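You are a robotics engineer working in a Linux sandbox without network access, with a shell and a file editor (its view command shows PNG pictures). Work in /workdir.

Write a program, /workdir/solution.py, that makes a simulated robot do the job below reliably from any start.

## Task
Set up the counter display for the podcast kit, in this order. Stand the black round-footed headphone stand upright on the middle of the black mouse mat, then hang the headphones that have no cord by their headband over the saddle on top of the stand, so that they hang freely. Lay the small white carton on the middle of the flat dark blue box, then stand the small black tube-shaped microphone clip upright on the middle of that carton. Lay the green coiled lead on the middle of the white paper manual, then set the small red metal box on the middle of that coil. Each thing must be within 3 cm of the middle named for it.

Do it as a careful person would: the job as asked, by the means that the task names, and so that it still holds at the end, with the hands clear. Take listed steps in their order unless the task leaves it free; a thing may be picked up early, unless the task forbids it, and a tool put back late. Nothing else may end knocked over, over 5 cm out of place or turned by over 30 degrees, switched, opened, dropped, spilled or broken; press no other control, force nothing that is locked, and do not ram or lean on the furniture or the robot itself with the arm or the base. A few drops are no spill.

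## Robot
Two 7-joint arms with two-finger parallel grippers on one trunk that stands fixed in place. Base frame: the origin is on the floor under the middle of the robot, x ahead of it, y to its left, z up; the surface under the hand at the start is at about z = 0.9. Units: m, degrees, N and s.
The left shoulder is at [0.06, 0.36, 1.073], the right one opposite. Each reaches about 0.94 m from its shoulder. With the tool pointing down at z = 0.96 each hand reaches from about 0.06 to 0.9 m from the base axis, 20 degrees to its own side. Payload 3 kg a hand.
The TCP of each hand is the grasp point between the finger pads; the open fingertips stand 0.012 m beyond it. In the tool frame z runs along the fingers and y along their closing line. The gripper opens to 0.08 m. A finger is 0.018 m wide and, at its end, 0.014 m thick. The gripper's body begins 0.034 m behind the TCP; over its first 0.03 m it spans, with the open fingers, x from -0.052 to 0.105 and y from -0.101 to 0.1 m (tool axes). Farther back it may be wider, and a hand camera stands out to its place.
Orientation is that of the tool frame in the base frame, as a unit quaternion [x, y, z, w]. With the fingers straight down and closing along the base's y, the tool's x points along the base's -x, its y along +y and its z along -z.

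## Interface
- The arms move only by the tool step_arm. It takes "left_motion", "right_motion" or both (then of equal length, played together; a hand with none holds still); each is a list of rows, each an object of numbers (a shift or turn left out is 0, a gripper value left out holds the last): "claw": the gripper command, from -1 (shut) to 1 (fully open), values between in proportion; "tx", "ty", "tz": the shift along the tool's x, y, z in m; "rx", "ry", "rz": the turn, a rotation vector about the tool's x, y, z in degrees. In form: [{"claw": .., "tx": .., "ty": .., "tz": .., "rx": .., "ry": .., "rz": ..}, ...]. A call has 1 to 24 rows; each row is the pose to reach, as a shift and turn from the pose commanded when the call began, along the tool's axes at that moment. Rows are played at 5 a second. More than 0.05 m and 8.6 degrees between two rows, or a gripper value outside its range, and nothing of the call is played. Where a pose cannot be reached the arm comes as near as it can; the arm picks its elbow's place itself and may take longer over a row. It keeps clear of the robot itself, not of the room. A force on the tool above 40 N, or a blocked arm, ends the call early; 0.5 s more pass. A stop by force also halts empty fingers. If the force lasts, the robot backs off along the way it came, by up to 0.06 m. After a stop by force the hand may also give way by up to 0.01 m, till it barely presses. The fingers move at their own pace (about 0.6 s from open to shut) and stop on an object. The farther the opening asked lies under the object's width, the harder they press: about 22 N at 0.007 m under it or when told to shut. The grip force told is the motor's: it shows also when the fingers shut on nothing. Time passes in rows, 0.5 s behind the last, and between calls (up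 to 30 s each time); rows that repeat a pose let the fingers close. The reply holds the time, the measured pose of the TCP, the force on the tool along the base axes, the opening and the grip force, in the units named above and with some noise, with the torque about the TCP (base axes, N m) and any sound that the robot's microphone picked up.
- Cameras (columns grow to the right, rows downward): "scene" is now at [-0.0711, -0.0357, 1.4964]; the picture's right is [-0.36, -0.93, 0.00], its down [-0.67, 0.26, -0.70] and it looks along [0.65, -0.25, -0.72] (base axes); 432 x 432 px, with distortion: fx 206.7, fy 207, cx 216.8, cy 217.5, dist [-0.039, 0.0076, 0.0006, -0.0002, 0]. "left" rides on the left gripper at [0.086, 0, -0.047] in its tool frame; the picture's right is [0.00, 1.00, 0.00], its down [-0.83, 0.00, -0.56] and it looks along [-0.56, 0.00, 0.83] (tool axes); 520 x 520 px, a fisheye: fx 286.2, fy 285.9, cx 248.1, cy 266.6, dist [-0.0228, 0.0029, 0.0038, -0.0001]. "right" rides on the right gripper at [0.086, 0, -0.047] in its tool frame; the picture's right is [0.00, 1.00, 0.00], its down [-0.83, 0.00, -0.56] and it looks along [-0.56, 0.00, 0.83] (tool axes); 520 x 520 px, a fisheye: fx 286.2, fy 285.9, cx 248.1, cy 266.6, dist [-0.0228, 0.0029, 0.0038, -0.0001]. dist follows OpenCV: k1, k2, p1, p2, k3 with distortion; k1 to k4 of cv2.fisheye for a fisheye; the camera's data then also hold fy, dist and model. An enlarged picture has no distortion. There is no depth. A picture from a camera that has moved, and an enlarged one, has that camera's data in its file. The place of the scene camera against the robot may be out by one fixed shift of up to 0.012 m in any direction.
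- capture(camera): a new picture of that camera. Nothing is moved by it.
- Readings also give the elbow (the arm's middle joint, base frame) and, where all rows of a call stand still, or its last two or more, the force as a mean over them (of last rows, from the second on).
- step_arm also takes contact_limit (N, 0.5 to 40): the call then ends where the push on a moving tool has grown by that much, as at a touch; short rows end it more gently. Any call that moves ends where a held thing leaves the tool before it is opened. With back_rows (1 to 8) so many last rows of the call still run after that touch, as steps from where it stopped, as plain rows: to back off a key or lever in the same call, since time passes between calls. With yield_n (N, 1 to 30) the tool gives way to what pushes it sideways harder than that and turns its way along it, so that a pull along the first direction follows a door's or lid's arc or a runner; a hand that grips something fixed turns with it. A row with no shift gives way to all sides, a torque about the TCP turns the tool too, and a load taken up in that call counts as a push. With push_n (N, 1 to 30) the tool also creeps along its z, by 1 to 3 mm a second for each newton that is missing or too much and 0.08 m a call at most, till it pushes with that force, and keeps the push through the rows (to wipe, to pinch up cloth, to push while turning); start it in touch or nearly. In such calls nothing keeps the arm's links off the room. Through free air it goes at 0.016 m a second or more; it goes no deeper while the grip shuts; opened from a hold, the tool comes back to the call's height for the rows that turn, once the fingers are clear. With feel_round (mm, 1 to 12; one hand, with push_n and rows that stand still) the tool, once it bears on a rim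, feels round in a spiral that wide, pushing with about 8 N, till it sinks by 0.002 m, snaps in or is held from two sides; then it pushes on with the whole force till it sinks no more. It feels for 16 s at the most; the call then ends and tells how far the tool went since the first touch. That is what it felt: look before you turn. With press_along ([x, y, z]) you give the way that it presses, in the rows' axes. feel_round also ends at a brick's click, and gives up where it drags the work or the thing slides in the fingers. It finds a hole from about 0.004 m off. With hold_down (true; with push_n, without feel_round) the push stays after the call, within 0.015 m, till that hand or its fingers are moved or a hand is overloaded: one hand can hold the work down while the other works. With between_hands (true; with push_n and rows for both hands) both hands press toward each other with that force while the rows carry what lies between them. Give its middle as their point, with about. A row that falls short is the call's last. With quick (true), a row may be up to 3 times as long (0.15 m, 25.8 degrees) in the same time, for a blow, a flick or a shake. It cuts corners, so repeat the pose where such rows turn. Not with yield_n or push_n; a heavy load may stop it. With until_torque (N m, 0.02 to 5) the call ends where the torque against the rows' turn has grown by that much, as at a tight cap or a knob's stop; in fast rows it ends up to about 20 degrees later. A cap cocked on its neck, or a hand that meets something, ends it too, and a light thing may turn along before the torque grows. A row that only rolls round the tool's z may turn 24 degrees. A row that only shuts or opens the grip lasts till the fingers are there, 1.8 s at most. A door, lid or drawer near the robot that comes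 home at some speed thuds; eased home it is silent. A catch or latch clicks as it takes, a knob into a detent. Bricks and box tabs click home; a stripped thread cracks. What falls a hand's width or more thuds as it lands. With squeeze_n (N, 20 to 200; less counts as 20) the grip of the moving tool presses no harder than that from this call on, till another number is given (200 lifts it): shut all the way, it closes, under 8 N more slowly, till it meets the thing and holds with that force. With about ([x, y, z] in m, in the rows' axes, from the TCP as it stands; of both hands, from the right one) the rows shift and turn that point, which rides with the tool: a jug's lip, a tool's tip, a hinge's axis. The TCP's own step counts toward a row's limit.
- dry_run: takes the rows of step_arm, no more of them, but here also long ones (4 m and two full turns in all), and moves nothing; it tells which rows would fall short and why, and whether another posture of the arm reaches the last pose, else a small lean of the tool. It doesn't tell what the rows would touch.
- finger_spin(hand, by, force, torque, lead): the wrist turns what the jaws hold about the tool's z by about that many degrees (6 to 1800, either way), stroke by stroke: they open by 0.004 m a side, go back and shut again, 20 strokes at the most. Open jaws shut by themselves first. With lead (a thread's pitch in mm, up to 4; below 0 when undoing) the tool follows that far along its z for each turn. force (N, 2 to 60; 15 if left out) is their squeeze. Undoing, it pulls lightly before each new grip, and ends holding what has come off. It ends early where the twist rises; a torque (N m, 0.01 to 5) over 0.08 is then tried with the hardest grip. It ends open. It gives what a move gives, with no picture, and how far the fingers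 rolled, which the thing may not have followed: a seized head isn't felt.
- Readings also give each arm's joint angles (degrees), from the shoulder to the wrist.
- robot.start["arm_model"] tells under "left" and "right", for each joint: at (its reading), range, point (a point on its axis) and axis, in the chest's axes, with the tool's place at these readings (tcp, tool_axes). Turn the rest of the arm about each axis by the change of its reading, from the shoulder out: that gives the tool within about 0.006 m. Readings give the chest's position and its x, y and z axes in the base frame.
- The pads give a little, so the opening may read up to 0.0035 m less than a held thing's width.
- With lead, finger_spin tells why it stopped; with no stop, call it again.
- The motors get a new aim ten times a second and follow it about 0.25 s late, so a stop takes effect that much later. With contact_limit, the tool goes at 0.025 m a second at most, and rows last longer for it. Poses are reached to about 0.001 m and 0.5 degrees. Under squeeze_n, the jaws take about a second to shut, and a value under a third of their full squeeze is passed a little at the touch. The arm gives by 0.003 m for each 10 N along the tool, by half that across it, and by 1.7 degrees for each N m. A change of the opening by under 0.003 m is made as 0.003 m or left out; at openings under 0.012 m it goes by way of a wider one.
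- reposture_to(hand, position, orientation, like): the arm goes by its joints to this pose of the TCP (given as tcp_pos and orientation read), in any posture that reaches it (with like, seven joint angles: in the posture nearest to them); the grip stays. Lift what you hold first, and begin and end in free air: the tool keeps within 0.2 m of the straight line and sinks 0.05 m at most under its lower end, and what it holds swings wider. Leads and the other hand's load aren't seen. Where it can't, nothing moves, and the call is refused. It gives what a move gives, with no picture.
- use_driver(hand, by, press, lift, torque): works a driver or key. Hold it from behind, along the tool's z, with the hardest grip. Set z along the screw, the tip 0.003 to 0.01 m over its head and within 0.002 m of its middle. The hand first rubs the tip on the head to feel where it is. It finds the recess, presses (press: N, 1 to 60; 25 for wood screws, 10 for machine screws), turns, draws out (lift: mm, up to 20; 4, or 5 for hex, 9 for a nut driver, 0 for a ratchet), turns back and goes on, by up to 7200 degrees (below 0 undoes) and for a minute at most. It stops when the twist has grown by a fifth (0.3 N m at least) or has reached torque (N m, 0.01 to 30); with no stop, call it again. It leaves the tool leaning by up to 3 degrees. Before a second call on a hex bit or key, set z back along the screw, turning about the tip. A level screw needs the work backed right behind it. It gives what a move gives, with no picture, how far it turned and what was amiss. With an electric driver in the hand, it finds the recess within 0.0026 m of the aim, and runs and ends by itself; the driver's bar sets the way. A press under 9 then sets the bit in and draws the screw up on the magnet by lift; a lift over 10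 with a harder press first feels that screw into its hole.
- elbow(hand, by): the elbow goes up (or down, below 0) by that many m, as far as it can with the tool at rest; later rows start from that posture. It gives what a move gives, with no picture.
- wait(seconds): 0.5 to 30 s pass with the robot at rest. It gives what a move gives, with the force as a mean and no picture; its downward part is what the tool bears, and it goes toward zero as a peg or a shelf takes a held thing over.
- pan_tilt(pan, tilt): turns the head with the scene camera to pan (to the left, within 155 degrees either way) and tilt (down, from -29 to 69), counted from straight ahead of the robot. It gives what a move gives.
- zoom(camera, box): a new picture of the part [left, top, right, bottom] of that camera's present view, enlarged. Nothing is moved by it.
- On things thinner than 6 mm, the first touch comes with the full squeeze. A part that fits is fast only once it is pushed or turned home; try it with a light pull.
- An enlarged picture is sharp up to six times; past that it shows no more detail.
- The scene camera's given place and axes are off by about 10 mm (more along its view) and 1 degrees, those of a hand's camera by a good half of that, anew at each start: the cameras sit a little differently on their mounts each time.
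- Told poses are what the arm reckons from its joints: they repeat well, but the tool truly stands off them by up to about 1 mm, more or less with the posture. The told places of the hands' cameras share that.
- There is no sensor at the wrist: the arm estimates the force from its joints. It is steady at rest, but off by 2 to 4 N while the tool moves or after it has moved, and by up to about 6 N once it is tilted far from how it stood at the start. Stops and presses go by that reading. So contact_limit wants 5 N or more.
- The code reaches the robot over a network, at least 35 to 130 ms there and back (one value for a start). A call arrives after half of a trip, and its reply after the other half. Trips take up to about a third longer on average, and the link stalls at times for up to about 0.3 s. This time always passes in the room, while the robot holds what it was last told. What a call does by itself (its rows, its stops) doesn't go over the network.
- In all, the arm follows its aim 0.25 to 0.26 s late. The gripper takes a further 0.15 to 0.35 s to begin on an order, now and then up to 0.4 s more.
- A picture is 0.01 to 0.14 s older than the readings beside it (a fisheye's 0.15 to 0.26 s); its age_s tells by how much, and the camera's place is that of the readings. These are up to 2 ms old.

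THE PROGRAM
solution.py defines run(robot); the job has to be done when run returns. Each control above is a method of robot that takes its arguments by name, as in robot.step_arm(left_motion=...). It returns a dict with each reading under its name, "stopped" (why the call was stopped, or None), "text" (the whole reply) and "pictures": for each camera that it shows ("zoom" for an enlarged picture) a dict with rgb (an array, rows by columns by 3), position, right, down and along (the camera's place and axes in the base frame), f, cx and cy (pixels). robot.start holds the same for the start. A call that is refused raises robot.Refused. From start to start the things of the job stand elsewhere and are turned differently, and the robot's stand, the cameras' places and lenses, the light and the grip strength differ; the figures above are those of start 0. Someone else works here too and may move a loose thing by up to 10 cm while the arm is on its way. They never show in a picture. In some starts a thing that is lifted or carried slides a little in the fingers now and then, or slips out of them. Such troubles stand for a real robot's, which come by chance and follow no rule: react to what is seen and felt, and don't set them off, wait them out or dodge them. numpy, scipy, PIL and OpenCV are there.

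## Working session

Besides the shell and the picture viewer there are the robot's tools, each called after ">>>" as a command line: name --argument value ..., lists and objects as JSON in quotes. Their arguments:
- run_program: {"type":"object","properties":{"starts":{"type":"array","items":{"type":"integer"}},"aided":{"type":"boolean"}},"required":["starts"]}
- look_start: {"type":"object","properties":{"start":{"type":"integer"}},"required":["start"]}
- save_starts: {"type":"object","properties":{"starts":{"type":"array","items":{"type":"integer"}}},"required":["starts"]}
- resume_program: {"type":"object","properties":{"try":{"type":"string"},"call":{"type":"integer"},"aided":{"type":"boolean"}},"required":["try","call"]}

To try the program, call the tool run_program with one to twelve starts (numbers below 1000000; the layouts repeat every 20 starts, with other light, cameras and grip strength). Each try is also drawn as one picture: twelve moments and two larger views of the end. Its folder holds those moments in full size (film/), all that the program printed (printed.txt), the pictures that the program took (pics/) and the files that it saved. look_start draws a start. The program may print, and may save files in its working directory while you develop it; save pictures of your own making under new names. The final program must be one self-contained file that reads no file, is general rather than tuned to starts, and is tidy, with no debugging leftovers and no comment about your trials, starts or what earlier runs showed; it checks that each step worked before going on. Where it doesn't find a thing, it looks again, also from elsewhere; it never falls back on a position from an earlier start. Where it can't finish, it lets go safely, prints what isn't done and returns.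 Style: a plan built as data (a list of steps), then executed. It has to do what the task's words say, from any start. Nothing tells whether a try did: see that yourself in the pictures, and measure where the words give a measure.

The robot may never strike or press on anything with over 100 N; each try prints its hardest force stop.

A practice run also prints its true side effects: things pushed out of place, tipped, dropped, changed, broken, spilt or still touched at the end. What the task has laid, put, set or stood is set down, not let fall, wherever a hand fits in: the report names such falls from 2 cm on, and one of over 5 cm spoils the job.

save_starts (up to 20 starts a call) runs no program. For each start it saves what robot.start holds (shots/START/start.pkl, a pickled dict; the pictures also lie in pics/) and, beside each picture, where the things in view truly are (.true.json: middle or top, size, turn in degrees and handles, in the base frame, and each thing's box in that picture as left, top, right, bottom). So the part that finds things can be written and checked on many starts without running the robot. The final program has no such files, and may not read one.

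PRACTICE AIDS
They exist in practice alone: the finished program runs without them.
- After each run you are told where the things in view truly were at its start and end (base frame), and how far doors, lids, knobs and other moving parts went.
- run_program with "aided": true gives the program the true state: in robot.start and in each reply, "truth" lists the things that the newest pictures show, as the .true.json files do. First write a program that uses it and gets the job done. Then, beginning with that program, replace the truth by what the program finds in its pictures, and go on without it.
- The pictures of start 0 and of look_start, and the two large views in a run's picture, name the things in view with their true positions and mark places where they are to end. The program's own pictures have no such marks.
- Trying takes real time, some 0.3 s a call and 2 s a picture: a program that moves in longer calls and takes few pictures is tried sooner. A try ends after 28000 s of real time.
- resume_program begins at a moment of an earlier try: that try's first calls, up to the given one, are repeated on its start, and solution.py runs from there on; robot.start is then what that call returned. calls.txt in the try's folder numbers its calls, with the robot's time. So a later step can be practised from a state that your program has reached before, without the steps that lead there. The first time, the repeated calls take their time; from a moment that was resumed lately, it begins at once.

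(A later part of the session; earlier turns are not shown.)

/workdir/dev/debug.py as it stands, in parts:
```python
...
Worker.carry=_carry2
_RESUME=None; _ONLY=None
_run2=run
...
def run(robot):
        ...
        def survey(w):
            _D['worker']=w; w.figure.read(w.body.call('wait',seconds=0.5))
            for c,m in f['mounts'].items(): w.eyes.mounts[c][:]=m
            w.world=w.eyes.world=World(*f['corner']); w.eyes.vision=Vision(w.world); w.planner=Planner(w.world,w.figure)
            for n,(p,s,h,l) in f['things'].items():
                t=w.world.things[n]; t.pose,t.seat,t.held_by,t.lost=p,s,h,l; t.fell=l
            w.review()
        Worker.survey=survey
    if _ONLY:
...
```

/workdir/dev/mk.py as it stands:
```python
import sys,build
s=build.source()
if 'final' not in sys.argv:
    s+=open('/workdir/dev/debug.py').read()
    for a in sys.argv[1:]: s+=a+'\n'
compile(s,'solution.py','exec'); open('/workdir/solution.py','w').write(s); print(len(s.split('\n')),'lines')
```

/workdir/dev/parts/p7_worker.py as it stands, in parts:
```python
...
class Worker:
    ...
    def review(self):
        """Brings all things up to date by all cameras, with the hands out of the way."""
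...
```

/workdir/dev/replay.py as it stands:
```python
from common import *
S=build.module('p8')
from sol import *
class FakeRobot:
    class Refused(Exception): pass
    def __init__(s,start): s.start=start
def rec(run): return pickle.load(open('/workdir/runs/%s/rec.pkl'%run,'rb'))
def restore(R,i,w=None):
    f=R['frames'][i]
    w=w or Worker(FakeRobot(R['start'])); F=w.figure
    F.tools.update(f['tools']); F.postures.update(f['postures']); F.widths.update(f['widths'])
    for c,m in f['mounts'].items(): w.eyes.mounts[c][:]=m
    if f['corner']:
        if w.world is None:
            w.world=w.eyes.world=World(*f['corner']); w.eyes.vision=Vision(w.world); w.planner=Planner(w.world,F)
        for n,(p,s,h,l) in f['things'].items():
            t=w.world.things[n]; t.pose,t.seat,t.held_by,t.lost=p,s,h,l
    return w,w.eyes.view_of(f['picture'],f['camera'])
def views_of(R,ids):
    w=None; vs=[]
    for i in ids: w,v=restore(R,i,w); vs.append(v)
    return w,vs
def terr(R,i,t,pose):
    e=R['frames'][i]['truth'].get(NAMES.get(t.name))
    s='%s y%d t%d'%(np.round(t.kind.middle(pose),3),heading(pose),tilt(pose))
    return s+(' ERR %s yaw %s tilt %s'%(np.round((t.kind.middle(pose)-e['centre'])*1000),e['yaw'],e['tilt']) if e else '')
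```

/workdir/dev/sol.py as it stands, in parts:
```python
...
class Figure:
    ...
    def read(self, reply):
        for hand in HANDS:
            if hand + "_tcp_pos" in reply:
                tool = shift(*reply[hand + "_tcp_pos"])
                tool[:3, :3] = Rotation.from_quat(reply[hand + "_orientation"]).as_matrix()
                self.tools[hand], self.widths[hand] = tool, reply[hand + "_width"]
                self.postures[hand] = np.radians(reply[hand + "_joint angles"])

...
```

View /workdir/view/a.png

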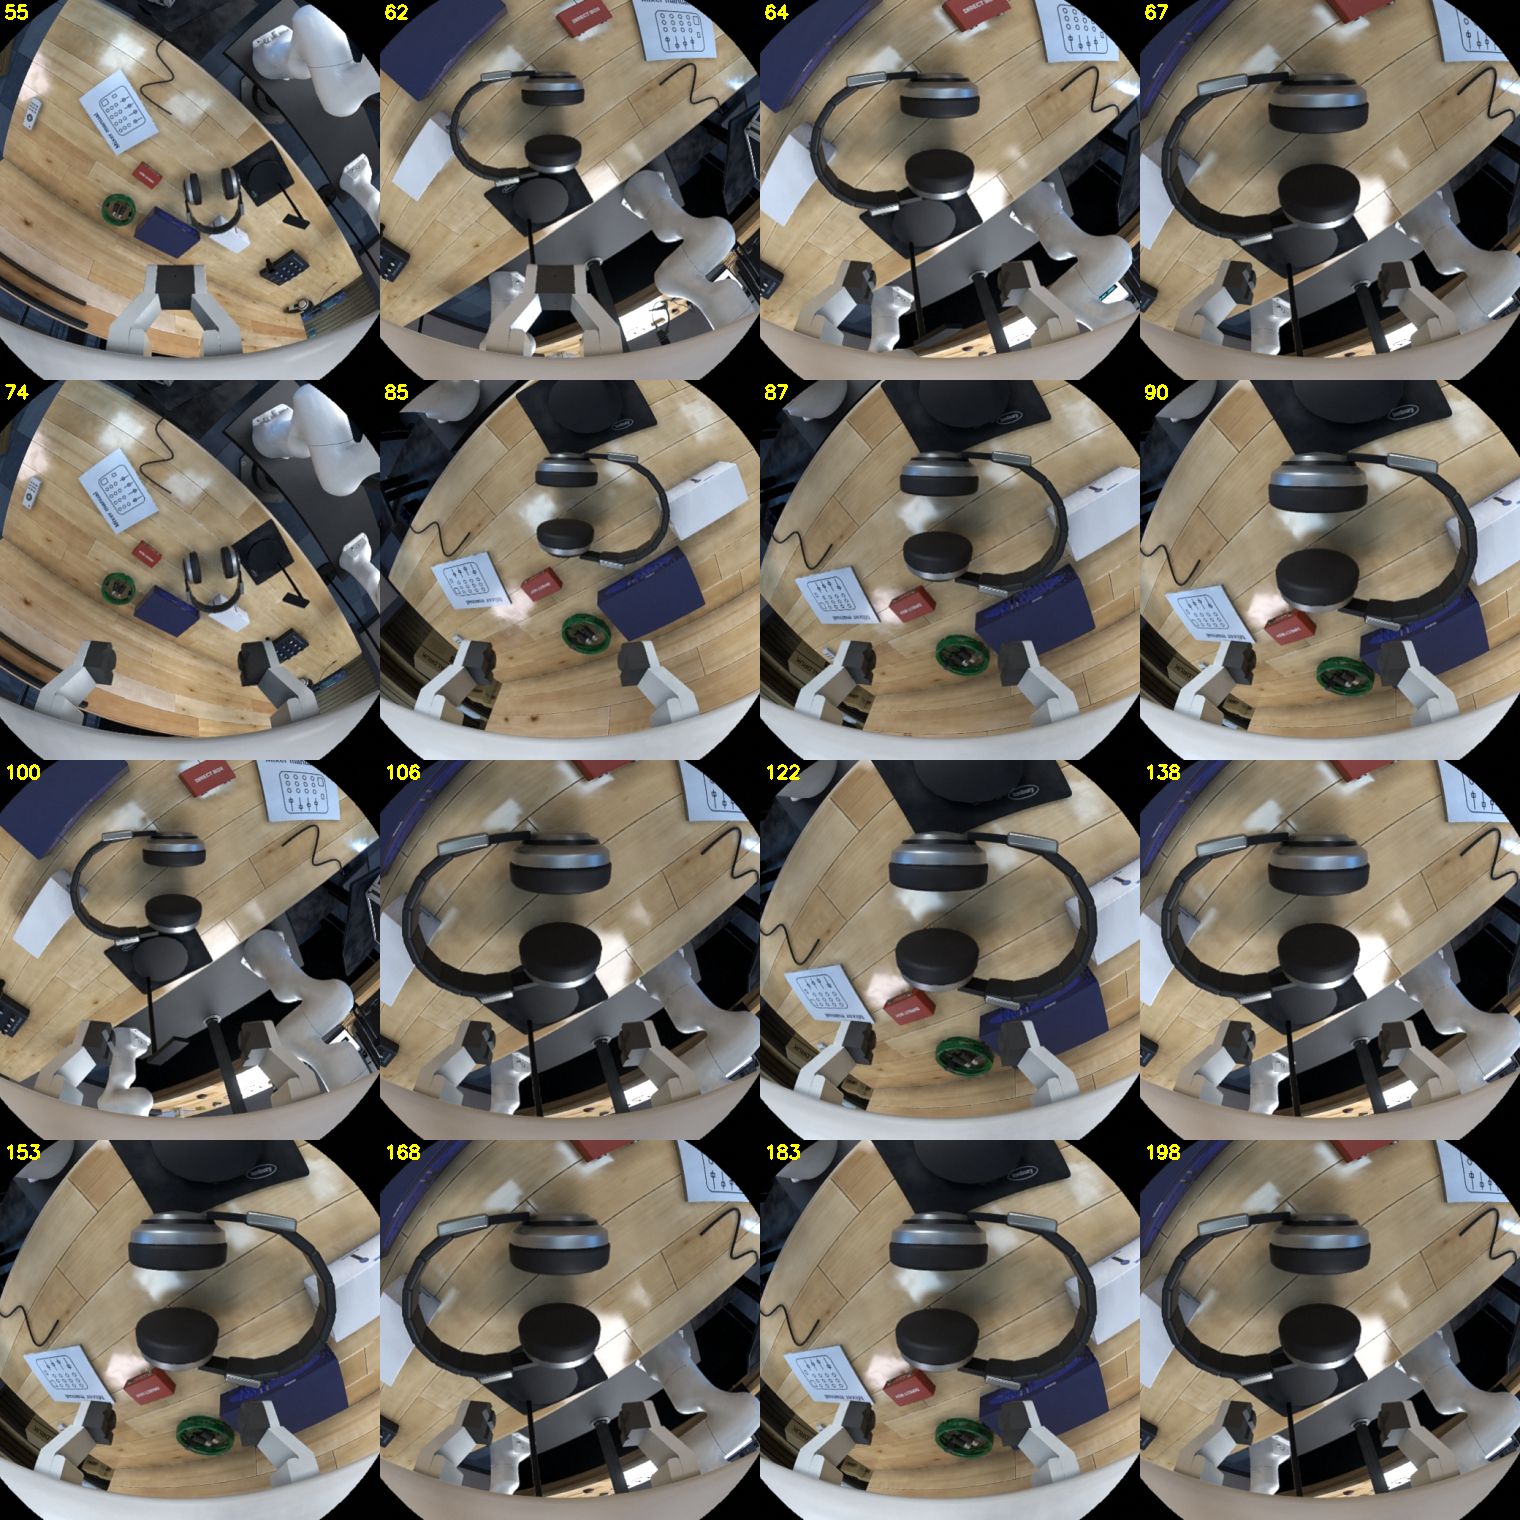

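```bash
cd /workdir/dev; cat parts/p3_vision.py
```

```text
# ------------------------------------------------------------------------------------------------
# Vision
# ------------------------------------------------------------------------------------------------

COARSE = 4  # pixels per cell of the masks of a picture
LENS_HALF_ANGLE = 57
MISTAKEN_FOR = {"dark": ("slate",), "blue": ("slate", "dark"), "slate": ("dark", "blue", "green")}
REACHES = (0.016, 0.012, 0.008, 0.005, 0.003, 0.002)  # how far edges are sought, round by round
HAND_MOUNT_SPREAD = np.r_[0.004, 0.004, 0.007, np.radians([0.45] * 3)]
MOUNT_SPREAD = {"left": HAND_MOUNT_SPREAD, "right": HAND_MOUNT_SPREAD,
                "scene": np.r_[0.008, 0.008, 0.014, np.radians([0.8] * 3)]}


def colour_maps(image):
    """For each colour, how well each pixel fits it (0 to 1), judged against the counter's wood."""
    sample = image[::3, ::3].reshape(-1, 3)
    red, green, blue = sample.T
    wooden = (red > 1.12 * blue) & (green > 50) & (green > 0.75 * red) & (green < 1.08 * red)
    wood = np.float32([145, 130, 105])
    if wooden.sum() > 200:
        paleness = blue[wooden] / red[wooden]
        wood = np.median(sample[wooden][paleness < np.quantile(paleness, 0.3) + 0.06], 0)
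    relative = image / wood
    red, green, blue = np.moveaxis(np.log(relative + 0.04), 2, 0)
    maps = {
        "blue": ramp(1.5 * blue - 0.5 * red - green, 0.75, 1.05) * ramp(relative[..., 2], 0.3, 0.45),
        "green": ramp(green - (red + blue) / 2, 0.06, 0.3),
        "red": ramp(red - green, 0.2, 0.5),
        "white": np.interp(blue - red, [0.03, 0.25, 0.5], [0, 0.5, 1]) * ramp(relative[..., 0], 0.35, 0.6),
    }
    maps["slate"] = ramp(relative[..., 0], 0.65, 0.3)
    maps["dark"] = maps["slate"] * (1 - maps["blue"]) * (1 - maps["green"]) * (1 - maps["red"])
    maps["blue"] += 0.55 * maps["dark"]  # glossy sides show hardly any colour
    return {name: values.astype(np.float32) for name, values in maps.items()}


def sample_at(image, pixels):
    """Interpolated values of an image at pixels (rows, columns, 2); zero outside it."""
    return cv2.remap(image, pixels.astype(np.float32), None, cv2.INTER_LINEAR)


class View:
    """A picture with its camera. `mount` is the camera's learnt offset, shared by its pictures."""

    def __init__(self, picture, camera, mount):
        self.picture, self.camera, self.mount = picture, camera, mount
        self.image = cv2.GaussianBlur(picture["rgb"].astype(np.float32), (0, 0), 0.7)
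        self.maps = colour_maps(self.image)
        self.size = np.array(picture["rgb"].shape[1::-1])
        self.focal = np.array([picture["f"], picture.get("fy", picture["f"])])
        self.middle = np.array([picture["cx"], picture["cy"]])
        self.update()
        columns, rows = (np.arange(COARSE / 2 - 0.5, n, COARSE) for n in self.size)
        self.cells = np.stack(np.meshgrid(columns, rows), -1)
        self.local_rays = self.unproject(self.cells.reshape(-1, 2))
        self.clear = np.ones(self.cells.shape[:2], np.float32)
        self.hide(self.local_rays[:, 2] < np.cos(np.radians(LENS_HALF_ANGLE)))

    def update(self):
        told = np.array([self.picture[key] for key in ("right", "down", "along")], float)
        self.position = self.picture["position"] + self.mount[:3] @ told
        self.axes = rotation_matrix(self.mount[3:]).T @ told

    def distort(self, local):
        model, k = self.picture.get("model"), self.picture.get("dist")
        if model == "fisheye":
            radius = np.maximum(length(local[..., :2]), 1e-9)
            angle = np.arctan2(radius, local[..., 2])
            scale = angle * np.polyval([k[3], k[2], k[1], k[0], 1], angle ** 2) / radius
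            return local[..., :2] * scale[..., None]
        flat = np.clip(local[..., :2] / np.maximum(local[..., 2:], 1e-6), -3, 3)
        if model == "radial":
            return flat * np.polyval([k[4], k[1], k[0], 1], length(flat) ** 2)[..., None]
        return flat

    def project(self, points):
        return self.middle + self.focal * self.distort((points - self.position) @ self.axes.T)

    def unproject(self, pixels):
        """Unit rays in the camera's axes through these pixels."""
        flat = (pixels - self.middle) / self.focal
        angles = np.linspace(0, 1.5 if self.picture.get("model") == "fisheye" else 1.2, 300)
        radii = self.distort(np.c_[np.sin(angles), 0 * angles, np.cos(angles)])[:, 0]
        angle = np.interp(length(flat), np.maximum.accumulate(radii), angles)
        return np.c_[unit(flat) * np.sin(angle)[:, None], np.cos(angle)]

    @property
    def rays(self):
        return self.local_rays @ self.axes

    def hide(self, cells):
        """Marks cells, and those next to them, as telling nothing about the counter."""
        covered = cells.reshape(self.clear.shape).astype(np.uint8)
        self.clear[cv2.dilate(covered, np.ones((3, 3))) > 0] = 0

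    def cell_values(self, cells, pixels):
        return sample_at(cells, (pixels + 0.5) / COARSE - 0.5)

    def shows(self, points):
        return self.cell_values(self.clear, self.project(points)[None])[0] > 0.5


@dataclass
class Outline:
    """Points on the outline of a thing's parts of one colour, with the way out of it in a view."""
    view: View
    colour: str
    points: np.ndarray
    outward: np.ndarray
    contrasted: np.ndarray


@dataclass
class Sighting:
    """A pose fitted from a seat; the share of its outline that is borne out, and of how many points."""
    pose: np.ndarray
    seat: np.ndarray
    quality: float
    tested: float


UNSEEN = Sighting(None, None, 0, 0)


def strongest_step(views, axis, places, across):
    """Among places along a base axis, the one at which the counter begins over the dark floor."""
    grid = np.stack(np.meshgrid(places, across, [COUNTER_TOP], indexing="ij"), -1)[:, :, 0]
    grid = grid[..., [axis, 1 - axis, 2]]
    rise = np.zeros(len(places) - 6)
    for view in views:
        pixels = view.project(grid)
        dark, clear = sample_at(view.maps["slate"], pixels), view.cell_values(view.clear, pixels)
        rise += ((dark[:-6] - dark[6:]) * clear[6:] * clear[:-6]).sum(1)
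    rise = np.convolve(rise, [1, 2, 3, 2, 1], "same") / 9
    return places[3 + rise.argmax()], rise.max() / len(across)


class Vision:
    """Finds things in views, given what is known of the other things and of the counter."""

    def __init__(self, world):
        self.world = world

    def confusing(self, thing, colour, view, rays):
        """Which rays end on something else that has this colour."""
        result = np.zeros(len(rays), bool)
        for other in self.world.others(thing):
            alike = other.kind.colour in (colour, *MISTAKEN_FOR.get(colour, ()))
            solid = other.kind.solid if alike else other.kind.looks.get(colour)
            if solid:
                result |= np.isfinite(solid.depth(other.pose, view.position, rays))
        if colour in ("dark", "slate", "white", "blue"):
            result |= ~self.world.ends_on_counter(view.position, rays)
        return result

    def outlines(self, thing, pose, views):
        """The parts of the thing's outline that the views should show."""
        for view, (colour, look) in itertools.product(views, thing.kind.looks.items()):
            sight = look.points - (view.position - pose[:3, 3]) @ pose[:3, :3]
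            rim = np.flatnonzero((sight * look.first).sum(1) * (sight * look.second).sum(1) < 0)
            if len(rim):
                rim = rim[view.shows(carry(pose, look.points[rim]))]
            if len(rim) < 3:
                continue
            points = carry(pose, look.points[rim])
            normal = unit(np.cross(sight[rim], look.tangents[rim]))
            normal *= np.sign((normal * (look.first + look.second)[rim]).sum(1))[:, None]
            normal = normal @ pose[:3, :3].T
            distance = length(points - view.position)
            margin = 0.0015 + 2 * distance / view.focal[0]
            rays = unit(points + normal * margin[:, None] - view.position)
            keep = np.isinf(look.depth(pose, view.position, rays))
            covers = [(other.kind.solid, other.pose) for other in self.world.others(thing)]
            if len(look.parts) < len(thing.kind.solid.parts):
                covers.append((thing.kind.solid, pose))
            for solid, place in covers:
                keep &= solid.depth(place, view.position, rays) > distance - 0.004
            if keep.sum() < 3:
                continue
            points, normal, rays = (points - normal * thing.kind.bevel)[keep], normal[keep], rays[keep]
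            pixels = view.project(points)
            along = unit(view.project(points + 1e-4 * np.cross(normal, rays)) - pixels)
            outward = along[:, ::-1] * [1, -1]
            outward *= np.sign((outward * (view.project(points + 1e-4 * normal) - pixels)).sum(1))[:, None]
            yield Outline(view, colour, points, outward, ~self.confusing(thing, colour, view, rays))

    @staticmethod
    def match(outline, reach):
        """For each point: pixels to the best edge within reach, its strength, pixels a metre."""
        view = outline.view
        scale = view.focal[0] / length(outline.points - view.position)
        limit = np.minimum(reach * scale + 2, 45)[:, None]
        shares = np.linspace(-1, 1, 31)
        steps, wing = limit * shares, np.maximum(limit / 12, 1.5 + 0.0005 * scale[:, None])
        pixels = view.project(outline.points)[:, None]

        def change(image):
            inner, outer = (sample_at(image, pixels + offsets[..., None] * outline.outward[:, None])
                            for offsets in (steps - wing, steps + wing))
            return inner - outer

        drop = change(view.maps[outline.colour])
        best = np.argmax(drop * (1 - 0.45 * np.abs(shares)), 1)[:, None]
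        around = np.abs(steps - np.take_along_axis(steps, best, 1)) < 2 * wing
        contrast = length(change(view.image)) * around
        weights = np.maximum(contrast - 0.6 * contrast.max(1, keepdims=True), 0) + 1e-9
        return (steps * weights).sum(1) / weights.sum(1), np.take_along_axis(drop, best, 1)[:, 0], scale

    def equations(self, thing, pose, outline, reach):
        """Weighted linear equations for the step of the thing's pose and of the camera's mount."""
        view = outline.view
        offset, strength, scale = self.match(outline, reach)
        points, pixels = outline.points, view.project(outline.points)
        slope = np.stack([((view.project(points + 1e-5 * axis) - pixels) * outline.outward).sum(1)
                          for axis in np.eye(3)], 1) / 1e-5
        noise = 1 + 0.001 * scale
        robust = 1 + (offset / (0.7 + 0.35 * reach * scale)) ** 2
        weight = (ramp(strength, 0.15, 0.7) * np.where(outline.contrasted, 1, 0.3)
                  / noise / np.sqrt(robust) / thing.kind.roughness)[:, None]
        of_thing = np.c_[slope, np.cross(points - thing.kind.middle(pose), slope)]
        of_camera = -np.c_[slope @ view.axes.T, np.cross(points - view.position, slope) @ view.axes.T]
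        return of_thing * weight, of_camera * weight, offset * weight[:, 0]

    @staticmethod
    def prior(thing, pose, start, spread, axes):
        """Equations that hold a pose near its start, by the spread along and about these axes."""
        drift = np.r_[thing.kind.middle(pose) - thing.kind.middle(start),
                      rotation_vector(pose[:3, :3] @ start[:3, :3].T)]
        rows = np.kron(np.eye(2), axes.T) / np.r_[spread[:3], np.radians(spread[3:])][:, None]
        return rows, -rows @ drift

    @staticmethod
    def stepped(thing, pose, step):
        middle = thing.kind.middle(pose)
        swing = np.eye(4)
        swing[:3, :3] = rotation_matrix(step[3:])
        return shift(*(middle + step[:3])) @ swing @ shift(*-middle) @ pose

    def refine(self, thing, start, views, spread=None, axes=np.eye(3), reaches=REACHES):
        """The pose near start whose outline fits the views best."""
        pose, spread = start, thing.kind.spread if spread is None else spread
        for reach in reaches:
            blocks = [self.equations(thing, pose, outline, reach)[::2]
                      for outline in self.outlines(thing, pose, views)]
            blocks.append(self.prior(thing, pose, start, spread, axes))
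            rows, values = np.vstack([b[0] for b in blocks]), np.hstack([b[1] for b in blocks])
            pose = self.stepped(thing, pose, np.linalg.solve(rows.T @ rows, rows.T @ values))
        return pose

    def calibrate(self, views, jaws):
        """Fits the things' poses and the cameras' offsets together, to the views of the counter
        and to the jaws, which are pairs of a hand's open pads and a view of them."""
        things = self.world.others(None)
        starts = [thing.seated() for thing in things]
        every_view = views + [view for _, view in jaws]
        mounts = {view.camera: view.mount for view in every_view}
        slots = {key: slice(6 * i, 6 * i + 6)
                 for i, key in enumerate([thing.name for thing in things] + list(mounts))}
        for reach in (0.012, 0.01, 0.007, 0.005, 0.003, 0.003, 0.002):
            normal, right = np.zeros((6 * len(slots),) * 2), np.zeros(6 * len(slots))

            def add(values, blocks):
                for key, rows in blocks.items():
                    right[slots[key]] += rows.T @ values
                    for other, other_rows in blocks.items():
                        normal[slots[key], slots[other]] += rows.T @ other_rows

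            for thing, start in zip(things, starts):
                rows, values = self.prior(thing, thing.pose, start, thing.kind.spread, np.eye(3))
                add(values, {thing.name: rows})
                for outline in self.outlines(thing, thing.pose, views):
                    of_thing, of_camera, values = self.equations(thing, thing.pose, outline, reach)
                    add(values, {thing.name: of_thing, outline.view.camera: of_camera})
            for pads, view in jaws:
                for outline in self.outlines(pads, pads.pose, [view]):
                    _, of_camera, values = self.equations(pads, pads.pose, outline, reach * 0.6)
                    add(values, {view.camera: of_camera})
            for camera, mount in mounts.items():
                rows = np.diag(1 / MOUNT_SPREAD[camera])
                add(-rows @ mount, {camera: rows})
            step = np.linalg.solve(normal, right)
            for thing in things:
                thing.pose = self.stepped(thing, thing.pose, step[slots[thing.name]])
            for camera, mount in mounts.items():
                mount += step[slots[camera]]
            for view in every_view:
                view.update()

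    def quality(self, thing, pose, views, slack=0.002):
        """The share of the outline that the views bear out, and how many points they test."""
        good = tested = 0.0
        for outline in self.outlines(thing, pose, views):
            view = outline.view
            _, strength, scale = self.match(outline, slack * thing.kind.roughness)
            inside = view.project(outline.points) - outline.outward * (1.5 + 0.002 * scale)[:, None]
            filled = sample_at(view.maps[outline.colour], inside[None])[0] > 0.25
            edged = strength > 0.25
            good += (edged & outline.contrasted).sum() + 0.25 * (~outline.contrasted & filled).sum()
            tested += outline.contrasted.sum() + (~outline.contrasted * np.where(filled, 0.3, 1)).sum()
        return good / (tested + 5), tested

    def credible(self, thing, pose, views):
        """Whether the thing has room there, and some view would show a fair part of it in contrast."""
        colour = thing.kind.colour
        points = carry(pose, thing.kind.looks[colour].skin)
        return self.world.has_room(thing, pose) and any(
            np.mean(view.shows(points) & ~self.confusing(thing, colour, view, unit(points - view.position)))
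            > 0.25 for view in views)

    def evidence(self, thing, view):
        """An image that is 1 where the thing may be, -1 where it is not, 0 where nothing is told."""
        rays = view.rays
        told = ~self.confusing(thing, thing.kind.colour, view, rays)
        for other in self.world.others(thing):
            if other.held_by:
                told &= np.isinf(other.kind.solid.depth(other.pose, view.position, rays))
        told = cv2.erode(told.reshape(view.clear.shape).astype(np.float32), np.ones((2, 2)))
        told = cv2.resize(told * view.clear, tuple(view.size))
        return (2 * view.maps[thing.kind.colour] - 1) * told

    @staticmethod
    def candidates(kind, evidence, rest, level, bounds, count):
        """The likeliest poses of a thing that rests this way on this level, within the bounds."""
        cell, reach = kind.search_cell, kind.search_reach
        xs, ys = (np.arange(low - reach * cell, high + reach * cell, cell) for low, high in bounds)
        grid = np.stack(np.meshgrid(xs, ys, [level], indexing="ij"), -1)[:, :, 0]
        yaws = kind.yaws(rest, 12)
        scores = np.zeros((len(yaws),) + grid.shape[:2], np.float32)
        for height, template in kind.slices(rest):
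            layers = [sample_at(image, view.project(grid + [0, 0, height])) for view, image in evidence]
            layer = sum(layers) / np.maximum(sum(np.abs(layer) > 0.01 for layer in layers), 1)
            for score, yaw in zip(scores, yaws):
                spin = cv2.getRotationMatrix2D((reach, reach), float(yaw), 1)
                score += cv2.filter2D(np.float32(layer), -1, cv2.warpAffine(template, spin, template.shape))
        scores, grid = scores[:, reach:-reach, reach:-reach], grid[reach:-reach, reach:-reach]
        result, near = [], int(0.025 / cell)
        while len(result) < count and scores.size and scores.max() > 0.1:
            k, i, j = np.unravel_index(scores.argmax(), scores.shape)
            result.append((scores[k, i, j], shift(*grid[i, j]) @ turn("z", yaws[k]) @ rest))
            scores[np.arange(k - 2, k + 3) % len(yaws),
                   max(0, i - near):i + near + 1, max(0, j - near):j + near + 1] = 0
        return result

    def sighting(self, thing, seat, views, slack, spread=None, reaches=REACHES):
        """The fit that begins at this seat."""
        pose = self.refine(thing, seat, views, spread, reaches=reaches)
        return Sighting(pose, seat, *self.quality(thing, pose, views, slack))

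    def loose_fit(self, thing, start, views, reaches):
        """The fit that begins at this pose, with the thing free to tilt."""
        pose = self.refine(thing, start, views, leeway(10), reaches=reaches)
        return Sighting(pose, pose, *self.quality(thing, pose, views))

    def askew(self, thing, sighting, views):
        """The sighting, or a clearly better one in which the thing leans on something."""
        best, bar = sighting, self.sighting(thing, sighting.pose, views, 0.002).quality + 0.04
        for lean in [np.eye(4)] + [turn(axis, degrees) for axis in "xy" for degrees in (-15, 15)]:
            middle = thing.kind.middle(sighting.pose)
            start = shift(*middle) @ lean @ shift(*-middle) @ sighting.pose
            start = raised(start, max(COUNTER_TOP - thing.kind.bottom(start), 0))
            leaning = self.loose_fit(thing, start, views, REACHES[:2] + REACHES)
            if leaning.quality > bar and self.credible(thing, leaning.pose, views):
                best, bar = leaning, leaning.quality
        return best

    def best_twin(self, thing, sighting, views, slack):
        """The best of a sighting and of those with the thing turned so that it looks much the same."""
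        seat = replace(thing, pose=sighting.pose, seat=sighting.seat).seated()
        twins = [self.sighting(thing, seat @ turn("z", yaw), views, slack) for yaw in thing.kind.twins]
        return max([sighting] + twins, key=lambda twin: twin.quality)

    def by_print(self, thing, view):
        """The sighting of a printed box in another attitude than its known one, if the print that
        a close view shows on its uppermost face calls for that."""
        kind, seat = thing.kind, thing.seated()
        upright = tilt(seat) < 45
        if upright:
            seat = seat @ kind.grounded(turn("y", 90))
        up = np.round(seat[2, :3])
        face = (up * kind.solid.half + np.cross(up, UP) * np.arange(-0.014, 0.015, 0.001)[:, None, None]
                + UP * np.arange(0.007, kind.height - 0.006, 0.001)[:, None])
        sighting = self.sighting(thing, seat, [view], 0.003)
        pixels = view.project(carry(sighting.pose, face))
        red, _, blue = np.moveaxis(sample_at(view.image, pixels), 2, 0)
        ink = (red < 0.6 * np.median(red)) & (view.cell_values(view.clear, pixels) > 0.5)
        if ink.mean() < 0.08:
            return None
        if np.cov(face[ink][:, 2], (blue - red)[ink])[0, 1] > 0:
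            return sighting if upright else None
        middle = kind.middle(seat)
        return self.sighting(thing, shift(*middle) @ turn("z", 180) @ shift(*-middle) @ seat, [view], 0.003)

    def search(self, thing, views, floors, rests=(UPRIGHT,), slack=0.003):
        """The sighting on one of the floors that the views bear out best."""
        evidence = [(view, self.evidence(thing, view)) for view in views]
        guesses = sorted((guess for rest in rests for level, bounds in floors for guess in
                          self.candidates(thing.kind, evidence, rest, level, bounds, 4)),
                         key=lambda guess: -guess[0])
        sightings = [self.sighting(thing, self.world.bedded(thing, guess), views, slack)
                     for score, guess in guesses[:4 + 2 * len(rests) * len(floors)]
                     if score > 0.6 * guesses[0][0]]
        return max((sighting for sighting in sightings if self.credible(thing, sighting.pose, views)),
                   key=lambda sighting: sighting.quality, default=UNSEEN)
```

```bash
cd /workdir/dev; cat t_f2.py; cat t_f.py | head -40; cat /workdir/runs/042_start1036/pics/055_right.json | head -c 900; sed -n 95,158p parts/p4_arm.py
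```

```text
from t_f import *
import glob,time
part,extra=int(sys.argv[1]),float(sys.argv[2])
runs=[d.split('/')[3] for d in sorted(glob.glob('/workdir/runs/0*_start*/rec.pkl')) if int(d.split('/')[3][:3]) in (22,24,26,29,33,34,36)]
rng=np.random.default_rng(part+int(sys.argv[3]))
for run in runs[part::2]:
    R=rec(run)
    if [f['camera'] for f in R['frames'][:5]]!=['right','right','left','left','scene']: print(run,'skip'); continue
    if extra:
        for c in CAMERAS:
            k=extra*(1 if c=='scene' else 0.6)
            d=rng.normal(0,0.010/1.7*k,3); rot=rotation_matrix(rng.normal(0,np.radians(1)/1.7*k,3))
            for p in [R['start']['pictures'][c]]+[f['picture'] for f in R['frames'][:5] if f['camera']==c]:
                A=np.array([p['right'],p['down'],p['along']]); p['position']=np.array(p['position'])+d@A; p['right'],p['down'],p['along']=rot@A
    t0=time.process_time(); w,views=survey(R,verbose=False); out=[]; worst=0; T={t['name']:t for t in R['start']['truth']}; T={**R['frames'][4]['truth'],**T}
    for t in w.world.things.values():
        e=T.get(NAMES.get(t.name))
        if t.lost: out.append(t.name+' LOST'); continue
        q=w.eyes.vision.quality(t,t.pose,views)[0]
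        err=length((t.middle()-e['centre'])[:2])*1000 if e else 0; worst=max(worst,err)
        if err>6 or q<0.8: out.append('%s err %.0f q %.2f'%(t.name,err,q))
    if out: print(run[4:],'%.0fmm %.0fs'%(worst,time.process_time()-t0),*out,end=' | ',flush=True)
print('end',len(runs[part::2]))
from replay import *
import json,sys
R=rec('036_start1015')
def pic(name):
    return cv2.imread('/workdir/runs/035_start1015/pics/%s.png'%name)[...,::-1].copy()
def survey(R,swap=None,verbose=True):
    w=Worker(FakeRobot(R['start'])); eyes=w.eyes
    P=[dict(R['start']['pictures'][c]) for c in CAMERAS]
    if swap:
        for p,c in zip(P,CAMERAS): p['rgb']=pic('000_'+c)
    views=[eyes.view_of(p,c) for p,c in zip(P,CAMERAS)]; jaws=eyes.jaws_in(views)
    for i in range(5):
        f=R['frames'][i]; F=w.figure; F.tools.update(f['tools']); F.postures.update(f['postures']); F.widths.update(f['widths'])
        p=dict(f['picture'])
        if swap: p['rgb']=pic(swap[i])
        views.append(eyes.view_of(p,f['camera'])); jaws+=eyes.jaws_in(views[-1:])
        if i==0: eyes.find_counter(views,jaws)
    w.world=eyes.world
    if verbose:
        s0=eyes.vision.search
        def search(t,*a,**k):
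            s=s0(t,*a,**k); print('  search',t.name,'q %.2f n %d'%(s.quality,s.tested),terr(R,4,t,s.pose) if s.pose is not None else ''); return s
        eyes.vision.search=search
    eyes.find_all(views,jaws)
    return w,views
if __name__=='__main__':
    w,views=survey(R,['002_right','005_right','007_left','009_left','010_scene'])
    t=w.world.things['clip']; V=w.eyes.vision
    print('end',V.quality(t,t.pose,views),w.world.has_room(t,t.pose),t.kind.solid.gaps_to(w.world.things['coil'].kind.solid,inverse(w.world.things['coil'].pose)@t.pose[None],0.001))
    s=V.sighting(t,shift(0.339,0.472,0.9),views,0.004); print('true',s.quality,s.tested,V.credible(t,s.pose,views))
{"position": [0.3139, -0.5545, 1.4674], "right": [-0.6401, 0.7683, -0.0012], "down": [0.6368, 0.5314, 0.5587], "along": [0.4298, 0.3568, -0.8295], "f": 286.2, "cx": 248.1, "cy": 266.6, "fy": 285.9, "dist": [-0.0228, 0.0029, 0.0038, -0.0001], "model": "fisheye", "age_s": 0.212}    def postures_for(self, targets, swivels=(0, -30, 30, -60, 60)):
        """For each target pose, one posture for each swivel of the elbow; not all of them reach it."""
        targets = np.repeat(targets[:, None], len(swivels), 1)
        way = targets[..., :3, 3] - 0.2 * targets[..., :3, 2] - self.points[0]
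        reach = np.hypot(way[..., 0], way[..., 1])
        seeds = np.zeros(targets.shape[:2] + (7,))
        seeds[..., 0] = self.side * np.arctan2(way[..., 1], way[..., 0]) + np.radians(swivels)
        seeds[..., 2] = -0.8 * np.radians(swivels)
        seeds[..., 1] = np.radians(np.interp(reach, [0.25, 0.75], [-25, 45]))
        seeds[..., 3] = np.radians(np.interp(reach, [0.25, 0.75], [145, 55]))
        seeds[..., 5] = np.pi - seeds[..., 1] - seeds[..., 3]
        tool, _, axes = self.frames(seeds)
        roll = np.arctan2((np.cross(tool[..., :3, 1], targets[..., :3, 1]) * axes[..., 6, :]).sum(-1),
                          (tool[..., :3, 1] * targets[..., :3, 1]).sum(-1))
        middle = self.limits[6].mean()
        seeds[..., 6] = (roll - middle + np.pi) % (2 * np.pi) - np.pi + middle
        return self.toward(self.toward(seeds, targets, 4, 0.01), targets, 6)

    def strain(self, postures, targets):
        """A cost for awkward postures; infinite where they miss their targets."""
        distance, angle = gap(self.pose(postures), targets)
        degrees, (low, high) = np.degrees(postures), np.degrees(self.limits).T
        slack = np.minimum(degrees - low, high - degrees).min(-1)
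        cost = (2 * ramp(slack, 20, 0) ** 2 + 1.5 * ramp(degrees[..., 3], 48, 28) ** 2
                + 0.3 * (degrees[..., 2] / 60) ** 2 + 0.2 * (degrees[..., 4] / 60) ** 2)
        missed = (distance > 0.002) | (angle > 1) | (slack < 4) | (degrees[..., 3] < 30)
        return np.where(missed, np.inf, cost)


class Figure:
    """The robot's shape as it stands, from its latest readings."""

    def __init__(self, start):
        chest = shift(*start["chest position"])
        chest[:3, :3] = np.transpose(start["chest axes"])
        self.arms = {hand: Arm(start["arm_model"][hand], chest) for hand in HANDS}
        self.tools, self.postures, self.widths = {}, {}, {}
        self.read(start)

    def read(self, reply):
        for hand in HANDS:
            if hand + "_tcp_pos" in reply:
                tool = shift(*reply[hand + "_tcp_pos"])
                tool[:3, :3] = Rotation.from_quat(reply[hand + "_orientation"]).as_matrix()
                self.tools[hand], self.widths[hand] = tool, reply[hand + "_width"]
                self.postures[hand] = np.radians(reply[hand + "_joint angles"])

    def hand(self, hand):
        return hand_solid(round(self.widths[hand], 3))

    def covers(self, view):
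        """Which of a view's rays meet the robot."""
        rays = view.rays
        covered = np.zeros(len(rays), bool)
        for hand, arm in self.arms.items():
            offsets = arm.balls(self.postures[hand])[:len(ARM_RADII)] - view.position
            distances = length(offsets)
            near_edge = np.sqrt(np.maximum(distances ** 2 - (ARM_RADII + 0.008) ** 2, 0))
            covered |= (rays @ offsets.T > near_edge).any(1)
            solid = self.hand(hand)
            if view.camera == hand:
                solid = own_hand_solid(round(self.widths[hand], 3))
            covered |= np.isfinite(solid.depth(self.tools[hand], view.position, rays))
        return covered
```

```bash
cd /workdir/dev; python mk.py "_ONLY=['stand']"
```

```text
2302 lines
```

>>> run_program --starts '[1036]' --aided true

```text
start 1036: the program ran to its end; ended at 71 s after 30 calls; force stops 0; side effects: none; picture: runs/043_start1036/film.png
truly, at the start (base frame, m): headphone stand middle [0.386, 0.076, 1.011], turned -119.0 degrees; mouse mat middle [0.378, -0.147, 0.901], turned -101.0 degrees; spare headphones middle [0.477, -0.381, 1.004], turned -55.0 degrees; headphone stand saddle top [0.386, 0.076, 1.121], turned -119.0 degrees; microphone carton middle [0.621, -0.07, 0.93], turned 0.0 degrees; adapter box middle [0.765, -0.248, 0.925], turned -178.0 degrees; microphone clip middle [0.634, 0.238, 0.935], turned 149.0 degrees; coiled lead middle [0.794, -0.442, 0.915], turned -80.0 degrees; manual middle [0.511, -0.62, 0.904], turned -113.0 degrees; direct box middle [0.614, -0.44, 0.912], turned -93.0 degrees
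truly, at the end (base frame, m): headphone stand middle [0.378, -0.148, 1.014], turned -131.0 degrees; mouse mat middle [0.378, -0.147, 0.901], turned -101.0 degrees; spare headphones middle [0.477, -0.381, 1.004], turned -55.0 degrees; headphone stand saddle top [0.378, -0.148, 1.124], turned -131.0 degrees; microphone carton middle [0.621, -0.07, 0.93], turned 0.0 degrees; adapter box middle [0.765, -0.248, 0.925], turned -178.0 degrees; microphone clip middle [0.634, 0.238, 0.935], turned 149.0 degrees; coiled lead middle [0.794, -0.442, 0.915], turned -80.0 degrees; manual middle [0.511, -0.62, 0.904], turned -113.0 degrees; direct box middle [0.614, -0.44, 0.912], turned -93.0 degrees; rear case latch middle [0.17, -0.726, 1.174], turned to -0.0 degrees (shut 0.0, open 80.0)
truly, parts that move: rear case latch turns from 0 (shut) to 80 (open) degrees: -0 at the start, -0 to -0 on the way, -0 at the end; channel four level knob turns from 0 (shut) to 270 (open) degrees: 110 at the start, 110 to 110 on the way, 110 at the end; channel four bass knob turns from 0 (shut) to 270 (open) degrees: 70 at the start, 70 to 70 on the way, 70 at the end; channel three level knob turns from 0 (shut) to 270 (open) degrees: 160 at the start, 160 to 160 on the way, 160 at the end; channel four treble knob turns from 0 (shut) to 270 (open) degrees: 135 at the start, 135 to 135 on the way, 135 at the end; channel three bass knob turns from 0 (shut) to 270 (open) degrees: 110 at the start, 110 to 110 on the way, 110 at the end; channel two level knob turns from 0 (shut) to 270 (open) degrees: 135 at the start, 135 to 135 on the way, 135 at the end
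```

```bash
cd /workdir/dev; python - <<'E'
s=open('debug.py').read()
s=s.replace("_RESUME=None; _ONLY=None","_RESUME=None; _ONLY=None; _SET={}")
s=s.replace("            w.review()\n","            for n,(p,l) in _SET.items():\n                t=w.world.things[n]; t.pose=t.seat=p; t.lost=t.fell=l\n            w.review()\n")
open('debug.py','w').write(s)
E
python mk.py "_ONLY=['stand','headphones']" "TRIES=3" "_RESUME=('043_start1036',-1)" "_SET={'stand':(shift(0.378,-0.146,0.903)@turn('z',19),False),'headphones':(shift(0.45,-0.33,0.92)@turn('z',-30),True)}"
```

```text
2307 lines
```

>>> resume_program --try "042_start1036" --call 41 --aided true

```text
start 1036: the program ran to its end; ended at 177 s after 41 calls; force stops 0; side effects: none; picture: runs/044_start1036/film.png
truly, at the start (base frame, m): headphone stand middle [0.386, 0.076, 1.011], turned -119.0 degrees; mouse mat middle [0.378, -0.147, 0.901], turned -101.0 degrees; spare headphones middle [0.477, -0.381, 1.004], turned -55.0 degrees; headphone stand saddle top [0.386, 0.076, 1.121], turned -119.0 degrees; microphone carton middle [0.621, -0.07, 0.93], turned 0.0 degrees; adapter box middle [0.765, -0.248, 0.925], turned -178.0 degrees; microphone clip middle [0.634, 0.238, 0.935], turned 149.0 degrees; coiled lead middle [0.794, -0.442, 0.915], turned -80.0 degrees; manual middle [0.511, -0.62, 0.904], turned -113.0 degrees; direct box middle [0.614, -0.44, 0.912], turned -93.0 degrees
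truly, at the end (base frame, m): headphone stand middle [0.378, -0.146, 1.014], turned 19.0 degrees; mouse mat middle [0.378, -0.147, 0.901], turned -101.0 degrees; spare headphones middle [0.54, -0.237, 0.959], turned -39.0 degrees; headphone stand saddle top [0.378, -0.146, 1.124], turned 19.0 degrees; microphone carton middle [0.621, -0.07, 0.93], turned 0.0 degrees; adapter box middle [0.765, -0.248, 0.925], turned -178.0 degrees; microphone clip middle [0.634, 0.238, 0.935], turned 149.0 degrees; coiled lead middle [0.794, -0.442, 0.915], turned -80.0 degrees; manual middle [0.511, -0.62, 0.904], turned -113.0 degrees; direct box middle [0.614, -0.44, 0.912], turned -93.0 degrees; rear case latch middle [0.17, -0.726, 1.174], turned to -0.0 degrees (shut 0.0, open 80.0)
truly, parts that move: channel four level knob turns from 0 (shut) to 270 (open) degrees: 110 at the start, 110 to 110 on the way, 110 at the end; channel four bass knob turns from 0 (shut) to 270 (open) degrees: 70 at the start, 70 to 70 on the way, 70 at the end; channel three level knob turns from 0 (shut) to 270 (open) degrees: 160 at the start, 160 to 160 on the way, 160 at the end; channel four treble knob turns from 0 (shut) to 270 (open) degrees: 135 at the start, 135 to 135 on the way, 135 at the end; channel three bass knob turns from 0 (shut) to 270 (open) degrees: 110 at the start, 110 to 110 on the way, 110 at the end; channel two level knob turns from 0 (shut) to 270 (open) degrees: 135 at the start, 135 to 135 on the way, 135 at the end; rear case latch turns from 0 (shut) to 80 (open) degrees: -0 at the start, -0 to -0 on the way, -0 at the end
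hang the headphones over the stand's saddle: the fingers did not close on the headphones as they should
hang the headphones over the stand's saddle: headphones not where it was
hang the headphones over the stand's saddle: the fingers did not close on the headphones as they should
NOT DONE: hang the headphones over the stand's saddle
```

```bash
cd /workdir/runs/044_start1036; cut -c1-200 log.txt | head -70; cat /workdir/dev/show.py
```

```text
[ 91.8 #1] wait r [ 0.486 -0.279  1.268] w 0.0 g 21.5 F [0.9, -0.7, 0.0] 
[ 94.3 #2] reposture_to r dq 1 [ 0.38 -0.5   1.42] w 0.0 g 21.0 F [0.8, 0.0, -1.7] 
[ 94.3 #3] capture left frame 0
[ 94.3 #4] capture right frame 1
[ 94.3 #5] capture scene frame 2
[ 94.3 #5]   seek red box 0.25 q 0.95 n 124 at [ 0.614 -0.44   0.912] y86 t0 ERR 0 0 0 a0 (tilt 0) 0.2s
[ 94.3 #5]   LOCATE red box  q 0.95 v 3 at [ 0.614 -0.44   0.912] y86 t0 ERR 0 0 0 a0 (tilt 0) 0.2s
[ 94.3 #5]   seek headphones 0.25 q 0.82 n 461 at [ 0.512 -0.275  1.002] y141 t9 ERR -28 -38 43 a1 (tilt 79) 2.0s
[ 94.3 #5]   seek headphones 2.0 q 0.82 n 461 at [ 0.512 -0.275  1.002] y141 t9 ERR -28 -38 43 a1 (tilt 79) 3.3s
[ 94.3 #5]   LOCATE headphones  q 0.82 v 3 at [ 0.512 -0.275  1.002] y141 t9 ERR -28 -38 43 a1 (tilt 79) 5.3s
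[ 94.3 #5]   follow headphones LOST q 0.84 n 462 moved 0 mm 0 at [ 0.512 -0.275  1.002] y141 t9 ERR -28 -38 43 a1 (tilt 79)
[ 94.3 #5]   seek headphones 0.25 q 0.82 n 461 at [ 0.513 -0.275  1.002] y141 t9 ERR -27 -38 43 a1 (tilt 79) 4.4s
[ 94.3 #5]   seek headphones 2.0 q 0.82 n 462 at [ 0.512 -0.275  1.002] y141 t9 ERR -28 -38 43 a1 (tilt 79) 5.9s
[ 94.3 #5]   LOCATE headphones  q 0.82 v 3 at [ 0.513 -0.275  1.002] y141 t9 ERR -27 -38 43 a1 (tilt 79) 10.3s
[114.7 #6] reposture_to r dq 1 [ 0.413 -0.275  1.22 ] w 0.0 g 20.9 F [0.1, -0.8, 0.2] 
[114.7 #7] capture right frame 3
[114.7 #7]   seek headphones 0.25 q 0.74 n 636 at [ 0.511 -0.274  1.003] y141 t9 ERR -29 -37 44 a0 (tilt 79) 2.4s
[114.7 #7]   seek headphones 2.0 q 0.75 n 635 at [ 0.511 -0.274  1.003] y141 t9 ERR -29 -37 44 a0 (tilt 79) 3.3s
[114.7 #7]   LOCATE headphones  q 0.74 v 4 at [ 0.511 -0.274  1.003] y141 t9 ERR -29 -37 44 a0 (tilt 79) 5.8s
[114.7 #7] REVIEWED 2 inf 23.3s
[114.7 #7] CHOOSE headphones -> stand right cost 0.1/0.9 lean 9 h 1 0.2s
[125.0 #8] reposture_to r dq 2 [ 0.531 -0.256  1.226] w 0.0 g 21.0 F [0.8, 0.5, -0.1] 
[125.0 #9] capture right frame 4
[125.0 #9]   follow headphones  q 0.74 n 111 moved 2 mm 1 at [ 0.511 -0.272  1.003] y140 t9 ERR -29 -35 44 a0 (tilt 79)
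[126.6 #10] step_arm r rows 4 [ 0.532 -0.255  1.156] w 0.0647 g 0.1 F [1.2, -0.3, 0.0] 
[126.6 #11] capture right frame 5
[126.6 #11]   follow headphones  q 0.70 n 109 moved 1 mm 0 at [ 0.511 -0.272  1.003] y140 t9 ERR -29 -35 44 a0 (tilt 79)
[127.9 #12] step_arm r rows 2 [ 0.529 -0.255  1.145] w 0.0647 g 0.1 F [0.5, -0.7, 0.0] 
[130.3 #13] step_arm r rows 9 guard [ 0.524 -0.261  1.102] w 0.0647 g 0.0 F [0.4, -0.9, -0.3] 
[130.3 #14] capture right frame 6
[130.3 #14]   follow headphones  q 0.67 n 75 moved 0 mm 0 at [ 0.511 -0.272  1.003] y140 t9 ERR -29 -35 44 a0 (tilt 79)
[132.3 #15] step_arm r rows 2 [ 0.524 -0.261  1.102] w 0.0 g 18.5 F [0.4, -0.8, -0.3] 
[134.0 #16] step_arm r rows 2 [ 0.524 -0.261  1.102] w 0.0645 g 0.0 F [0.4, -0.8, -0.3] 
[136.2 #17] step_arm r rows 8 [ 0.531 -0.255  1.226] w 0.0645 g 0.0 F [0.4, -0.6, -1.6] 
[136.2 #17] PRINT hang the headphones over the stand's saddle: the fingers did not close on the headphones as they should
[138.6 #18] reposture_to r dq 1 [ 0.38 -0.5   1.42] w 0.0645 g 0.1 F [1.2, -0.5, -0.3] 
[138.6 #19] capture left frame 7
[138.6 #20] capture right frame 8
[138.6 #21] capture scene frame 9
[138.6 #21]   seek headphones 0.25 q 0.83 n 459 at [ 0.512 -0.274  1.001] y141 t9 ERR -28 -37 42 a1 (tilt 79) 2.3s
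[138.6 #21]   seek headphones 2.0 q 0.83 n 459 at [ 0.512 -0.274  1.001] y141 t9 ERR -28 -37 42 a1 (tilt 79) 3.1s
[138.6 #21]   LOCATE headphones  q 0.83 v 3 at [ 0.512 -0.274  1.001] y141 t9 ERR -28 -37 42 a1 (tilt 79) 5.3s
[138.6 #21]   follow headphones  q 0.83 n 459 moved 0 mm 0 at [ 0.512 -0.274  1.001] y141 t9 ERR -28 -37 42 a1 (tilt 79)
[138.6 #21] REVIEWED 2 inf 6.2s
[138.6 #21] CHOOSE headphones -> stand right cost 0.1/0.9 lean 9 h 1 0.2s
[148.8 #22] reposture_to r dq 3 [ 0.533 -0.258  1.225] w 0.0645 g 0.1 F [-0.1, -0.5, -0.4] 
[148.8 #23] capture right frame 10
[148.8 #23]   follow headphones LOST q 0.50 n 155 moved 0 mm 0 at [ 0.512 -0.274  1.001] y141 t9 ERR -28 -37 42 a1 (tilt 79)
[148.8 #23] PRINT hang the headphones over the stand's saddle: headphones not where it was
[152.6 #24] reposture_to r dq 1 [ 0.38 -0.5   1.42] w 0.0645 g 0.0 F [0.9, -0.8, -0.6] 
[152.6 #25] capture left frame 11
[152.6 #26] capture right frame 12
[152.6 #27] capture scene frame 13
[152.6 #27]   seek headphones 0.25 q 0.82 n 460 at [ 0.513 -0.275  1.002] y141 t9 ERR -27 -38 43 a1 (tilt 79) 2.1s
[152.6 #27]   seek headphones 2.0 q 0.82 n 461 at [ 0.513 -0.275  1.002] y141 t9 ERR -27 -38 43 a1 (tilt 79) 2.2s
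[152.6 #27]   LOCATE headphones  q 0.82 v 3 at [ 0.513 -0.275  1.002] y141 t9 ERR -27 -38 43 a1 (tilt 79) 4.3s
[152.6 #27]   follow headphones  q 0.83 n 461 moved 0 mm 0 at [ 0.513 -0.275  1.002] y141 t9 ERR -27 -38 43 a1 (tilt 79)
[152.6 #27] REVIEWED 2 inf 4.9s
[152.6 #27] CHOOSE headphones -> stand right cost 0.1/0.9 lean 9 h 1 0.2s
[161.6 #28] reposture_to r dq 5 [ 0.534 -0.26   1.225] w 0.0645 g 0.0 F [-0.7, -1.0, -1.0] 
[161.6 #29] capture right frame 14
[161.6 #29]   follow headphones  q 0.49 n 152 moved 0 mm 0 at [ 0.513 -0.275  1.002] y141 t9 ERR -27 -38 43 a1 (tilt 79)
[163.2 #30] step_arm r rows 4 [ 0.533 -0.261  1.156] w 0.0645 g 0.0 F [0.3, -1.0, -0.3] 
[163.2 #31] capture right frame 15
[163.2 #31]   follow headphones  q 0.41 n 138 moved 0 mm 0 at [ 0.513 -0.275  1.002] y141 t9 ERR -27 -38 43 a1 (tilt 79)
[164.5 #32] step_arm r rows 2 [ 0.532 -0.261  1.144] w 0.0645 g 0.1 F [0.6, -0.7, 1.3] 
[166.9 #33] step_arm r rows 9 guard [ 0.526 -0.266  1.101] w 0.0645 g 0.1 F [0.2, -0.1, -0.6] 
[166.9 #34] capture right frame 16
[166.9 #34]   follow headphones  q 0.54 n 99 moved 0 mm 0 at [ 0.513 -0.275  1.002] y141 t9 ERR -27 -38 43 a1 (tilt 79)
[168.8 #35] step_arm r rows 2 [ 0.526 -0.266  1.101] w 0.0 g 18.7 F [0.2, -0.1, -0.6] 
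from replay import *
import sys
ims=[]
for a in sys.argv[1:]:
    run,ids=a.split(':'); R=rec(run)
    for i in map(int,ids.split(',')):
        w,v=restore(R,i); im=overlay(S,w.eyes.vision,v,scale=1 if len(sys.argv)>9 else 1)
        im=cv2.resize(im,(520,520)); cv2.putText(im,'%s %d'%(run,i),(5,20),0,0.6,(255,255,0),1); ims.append(im)
save(grid(ims,min(3,len(ims))),'a')
```

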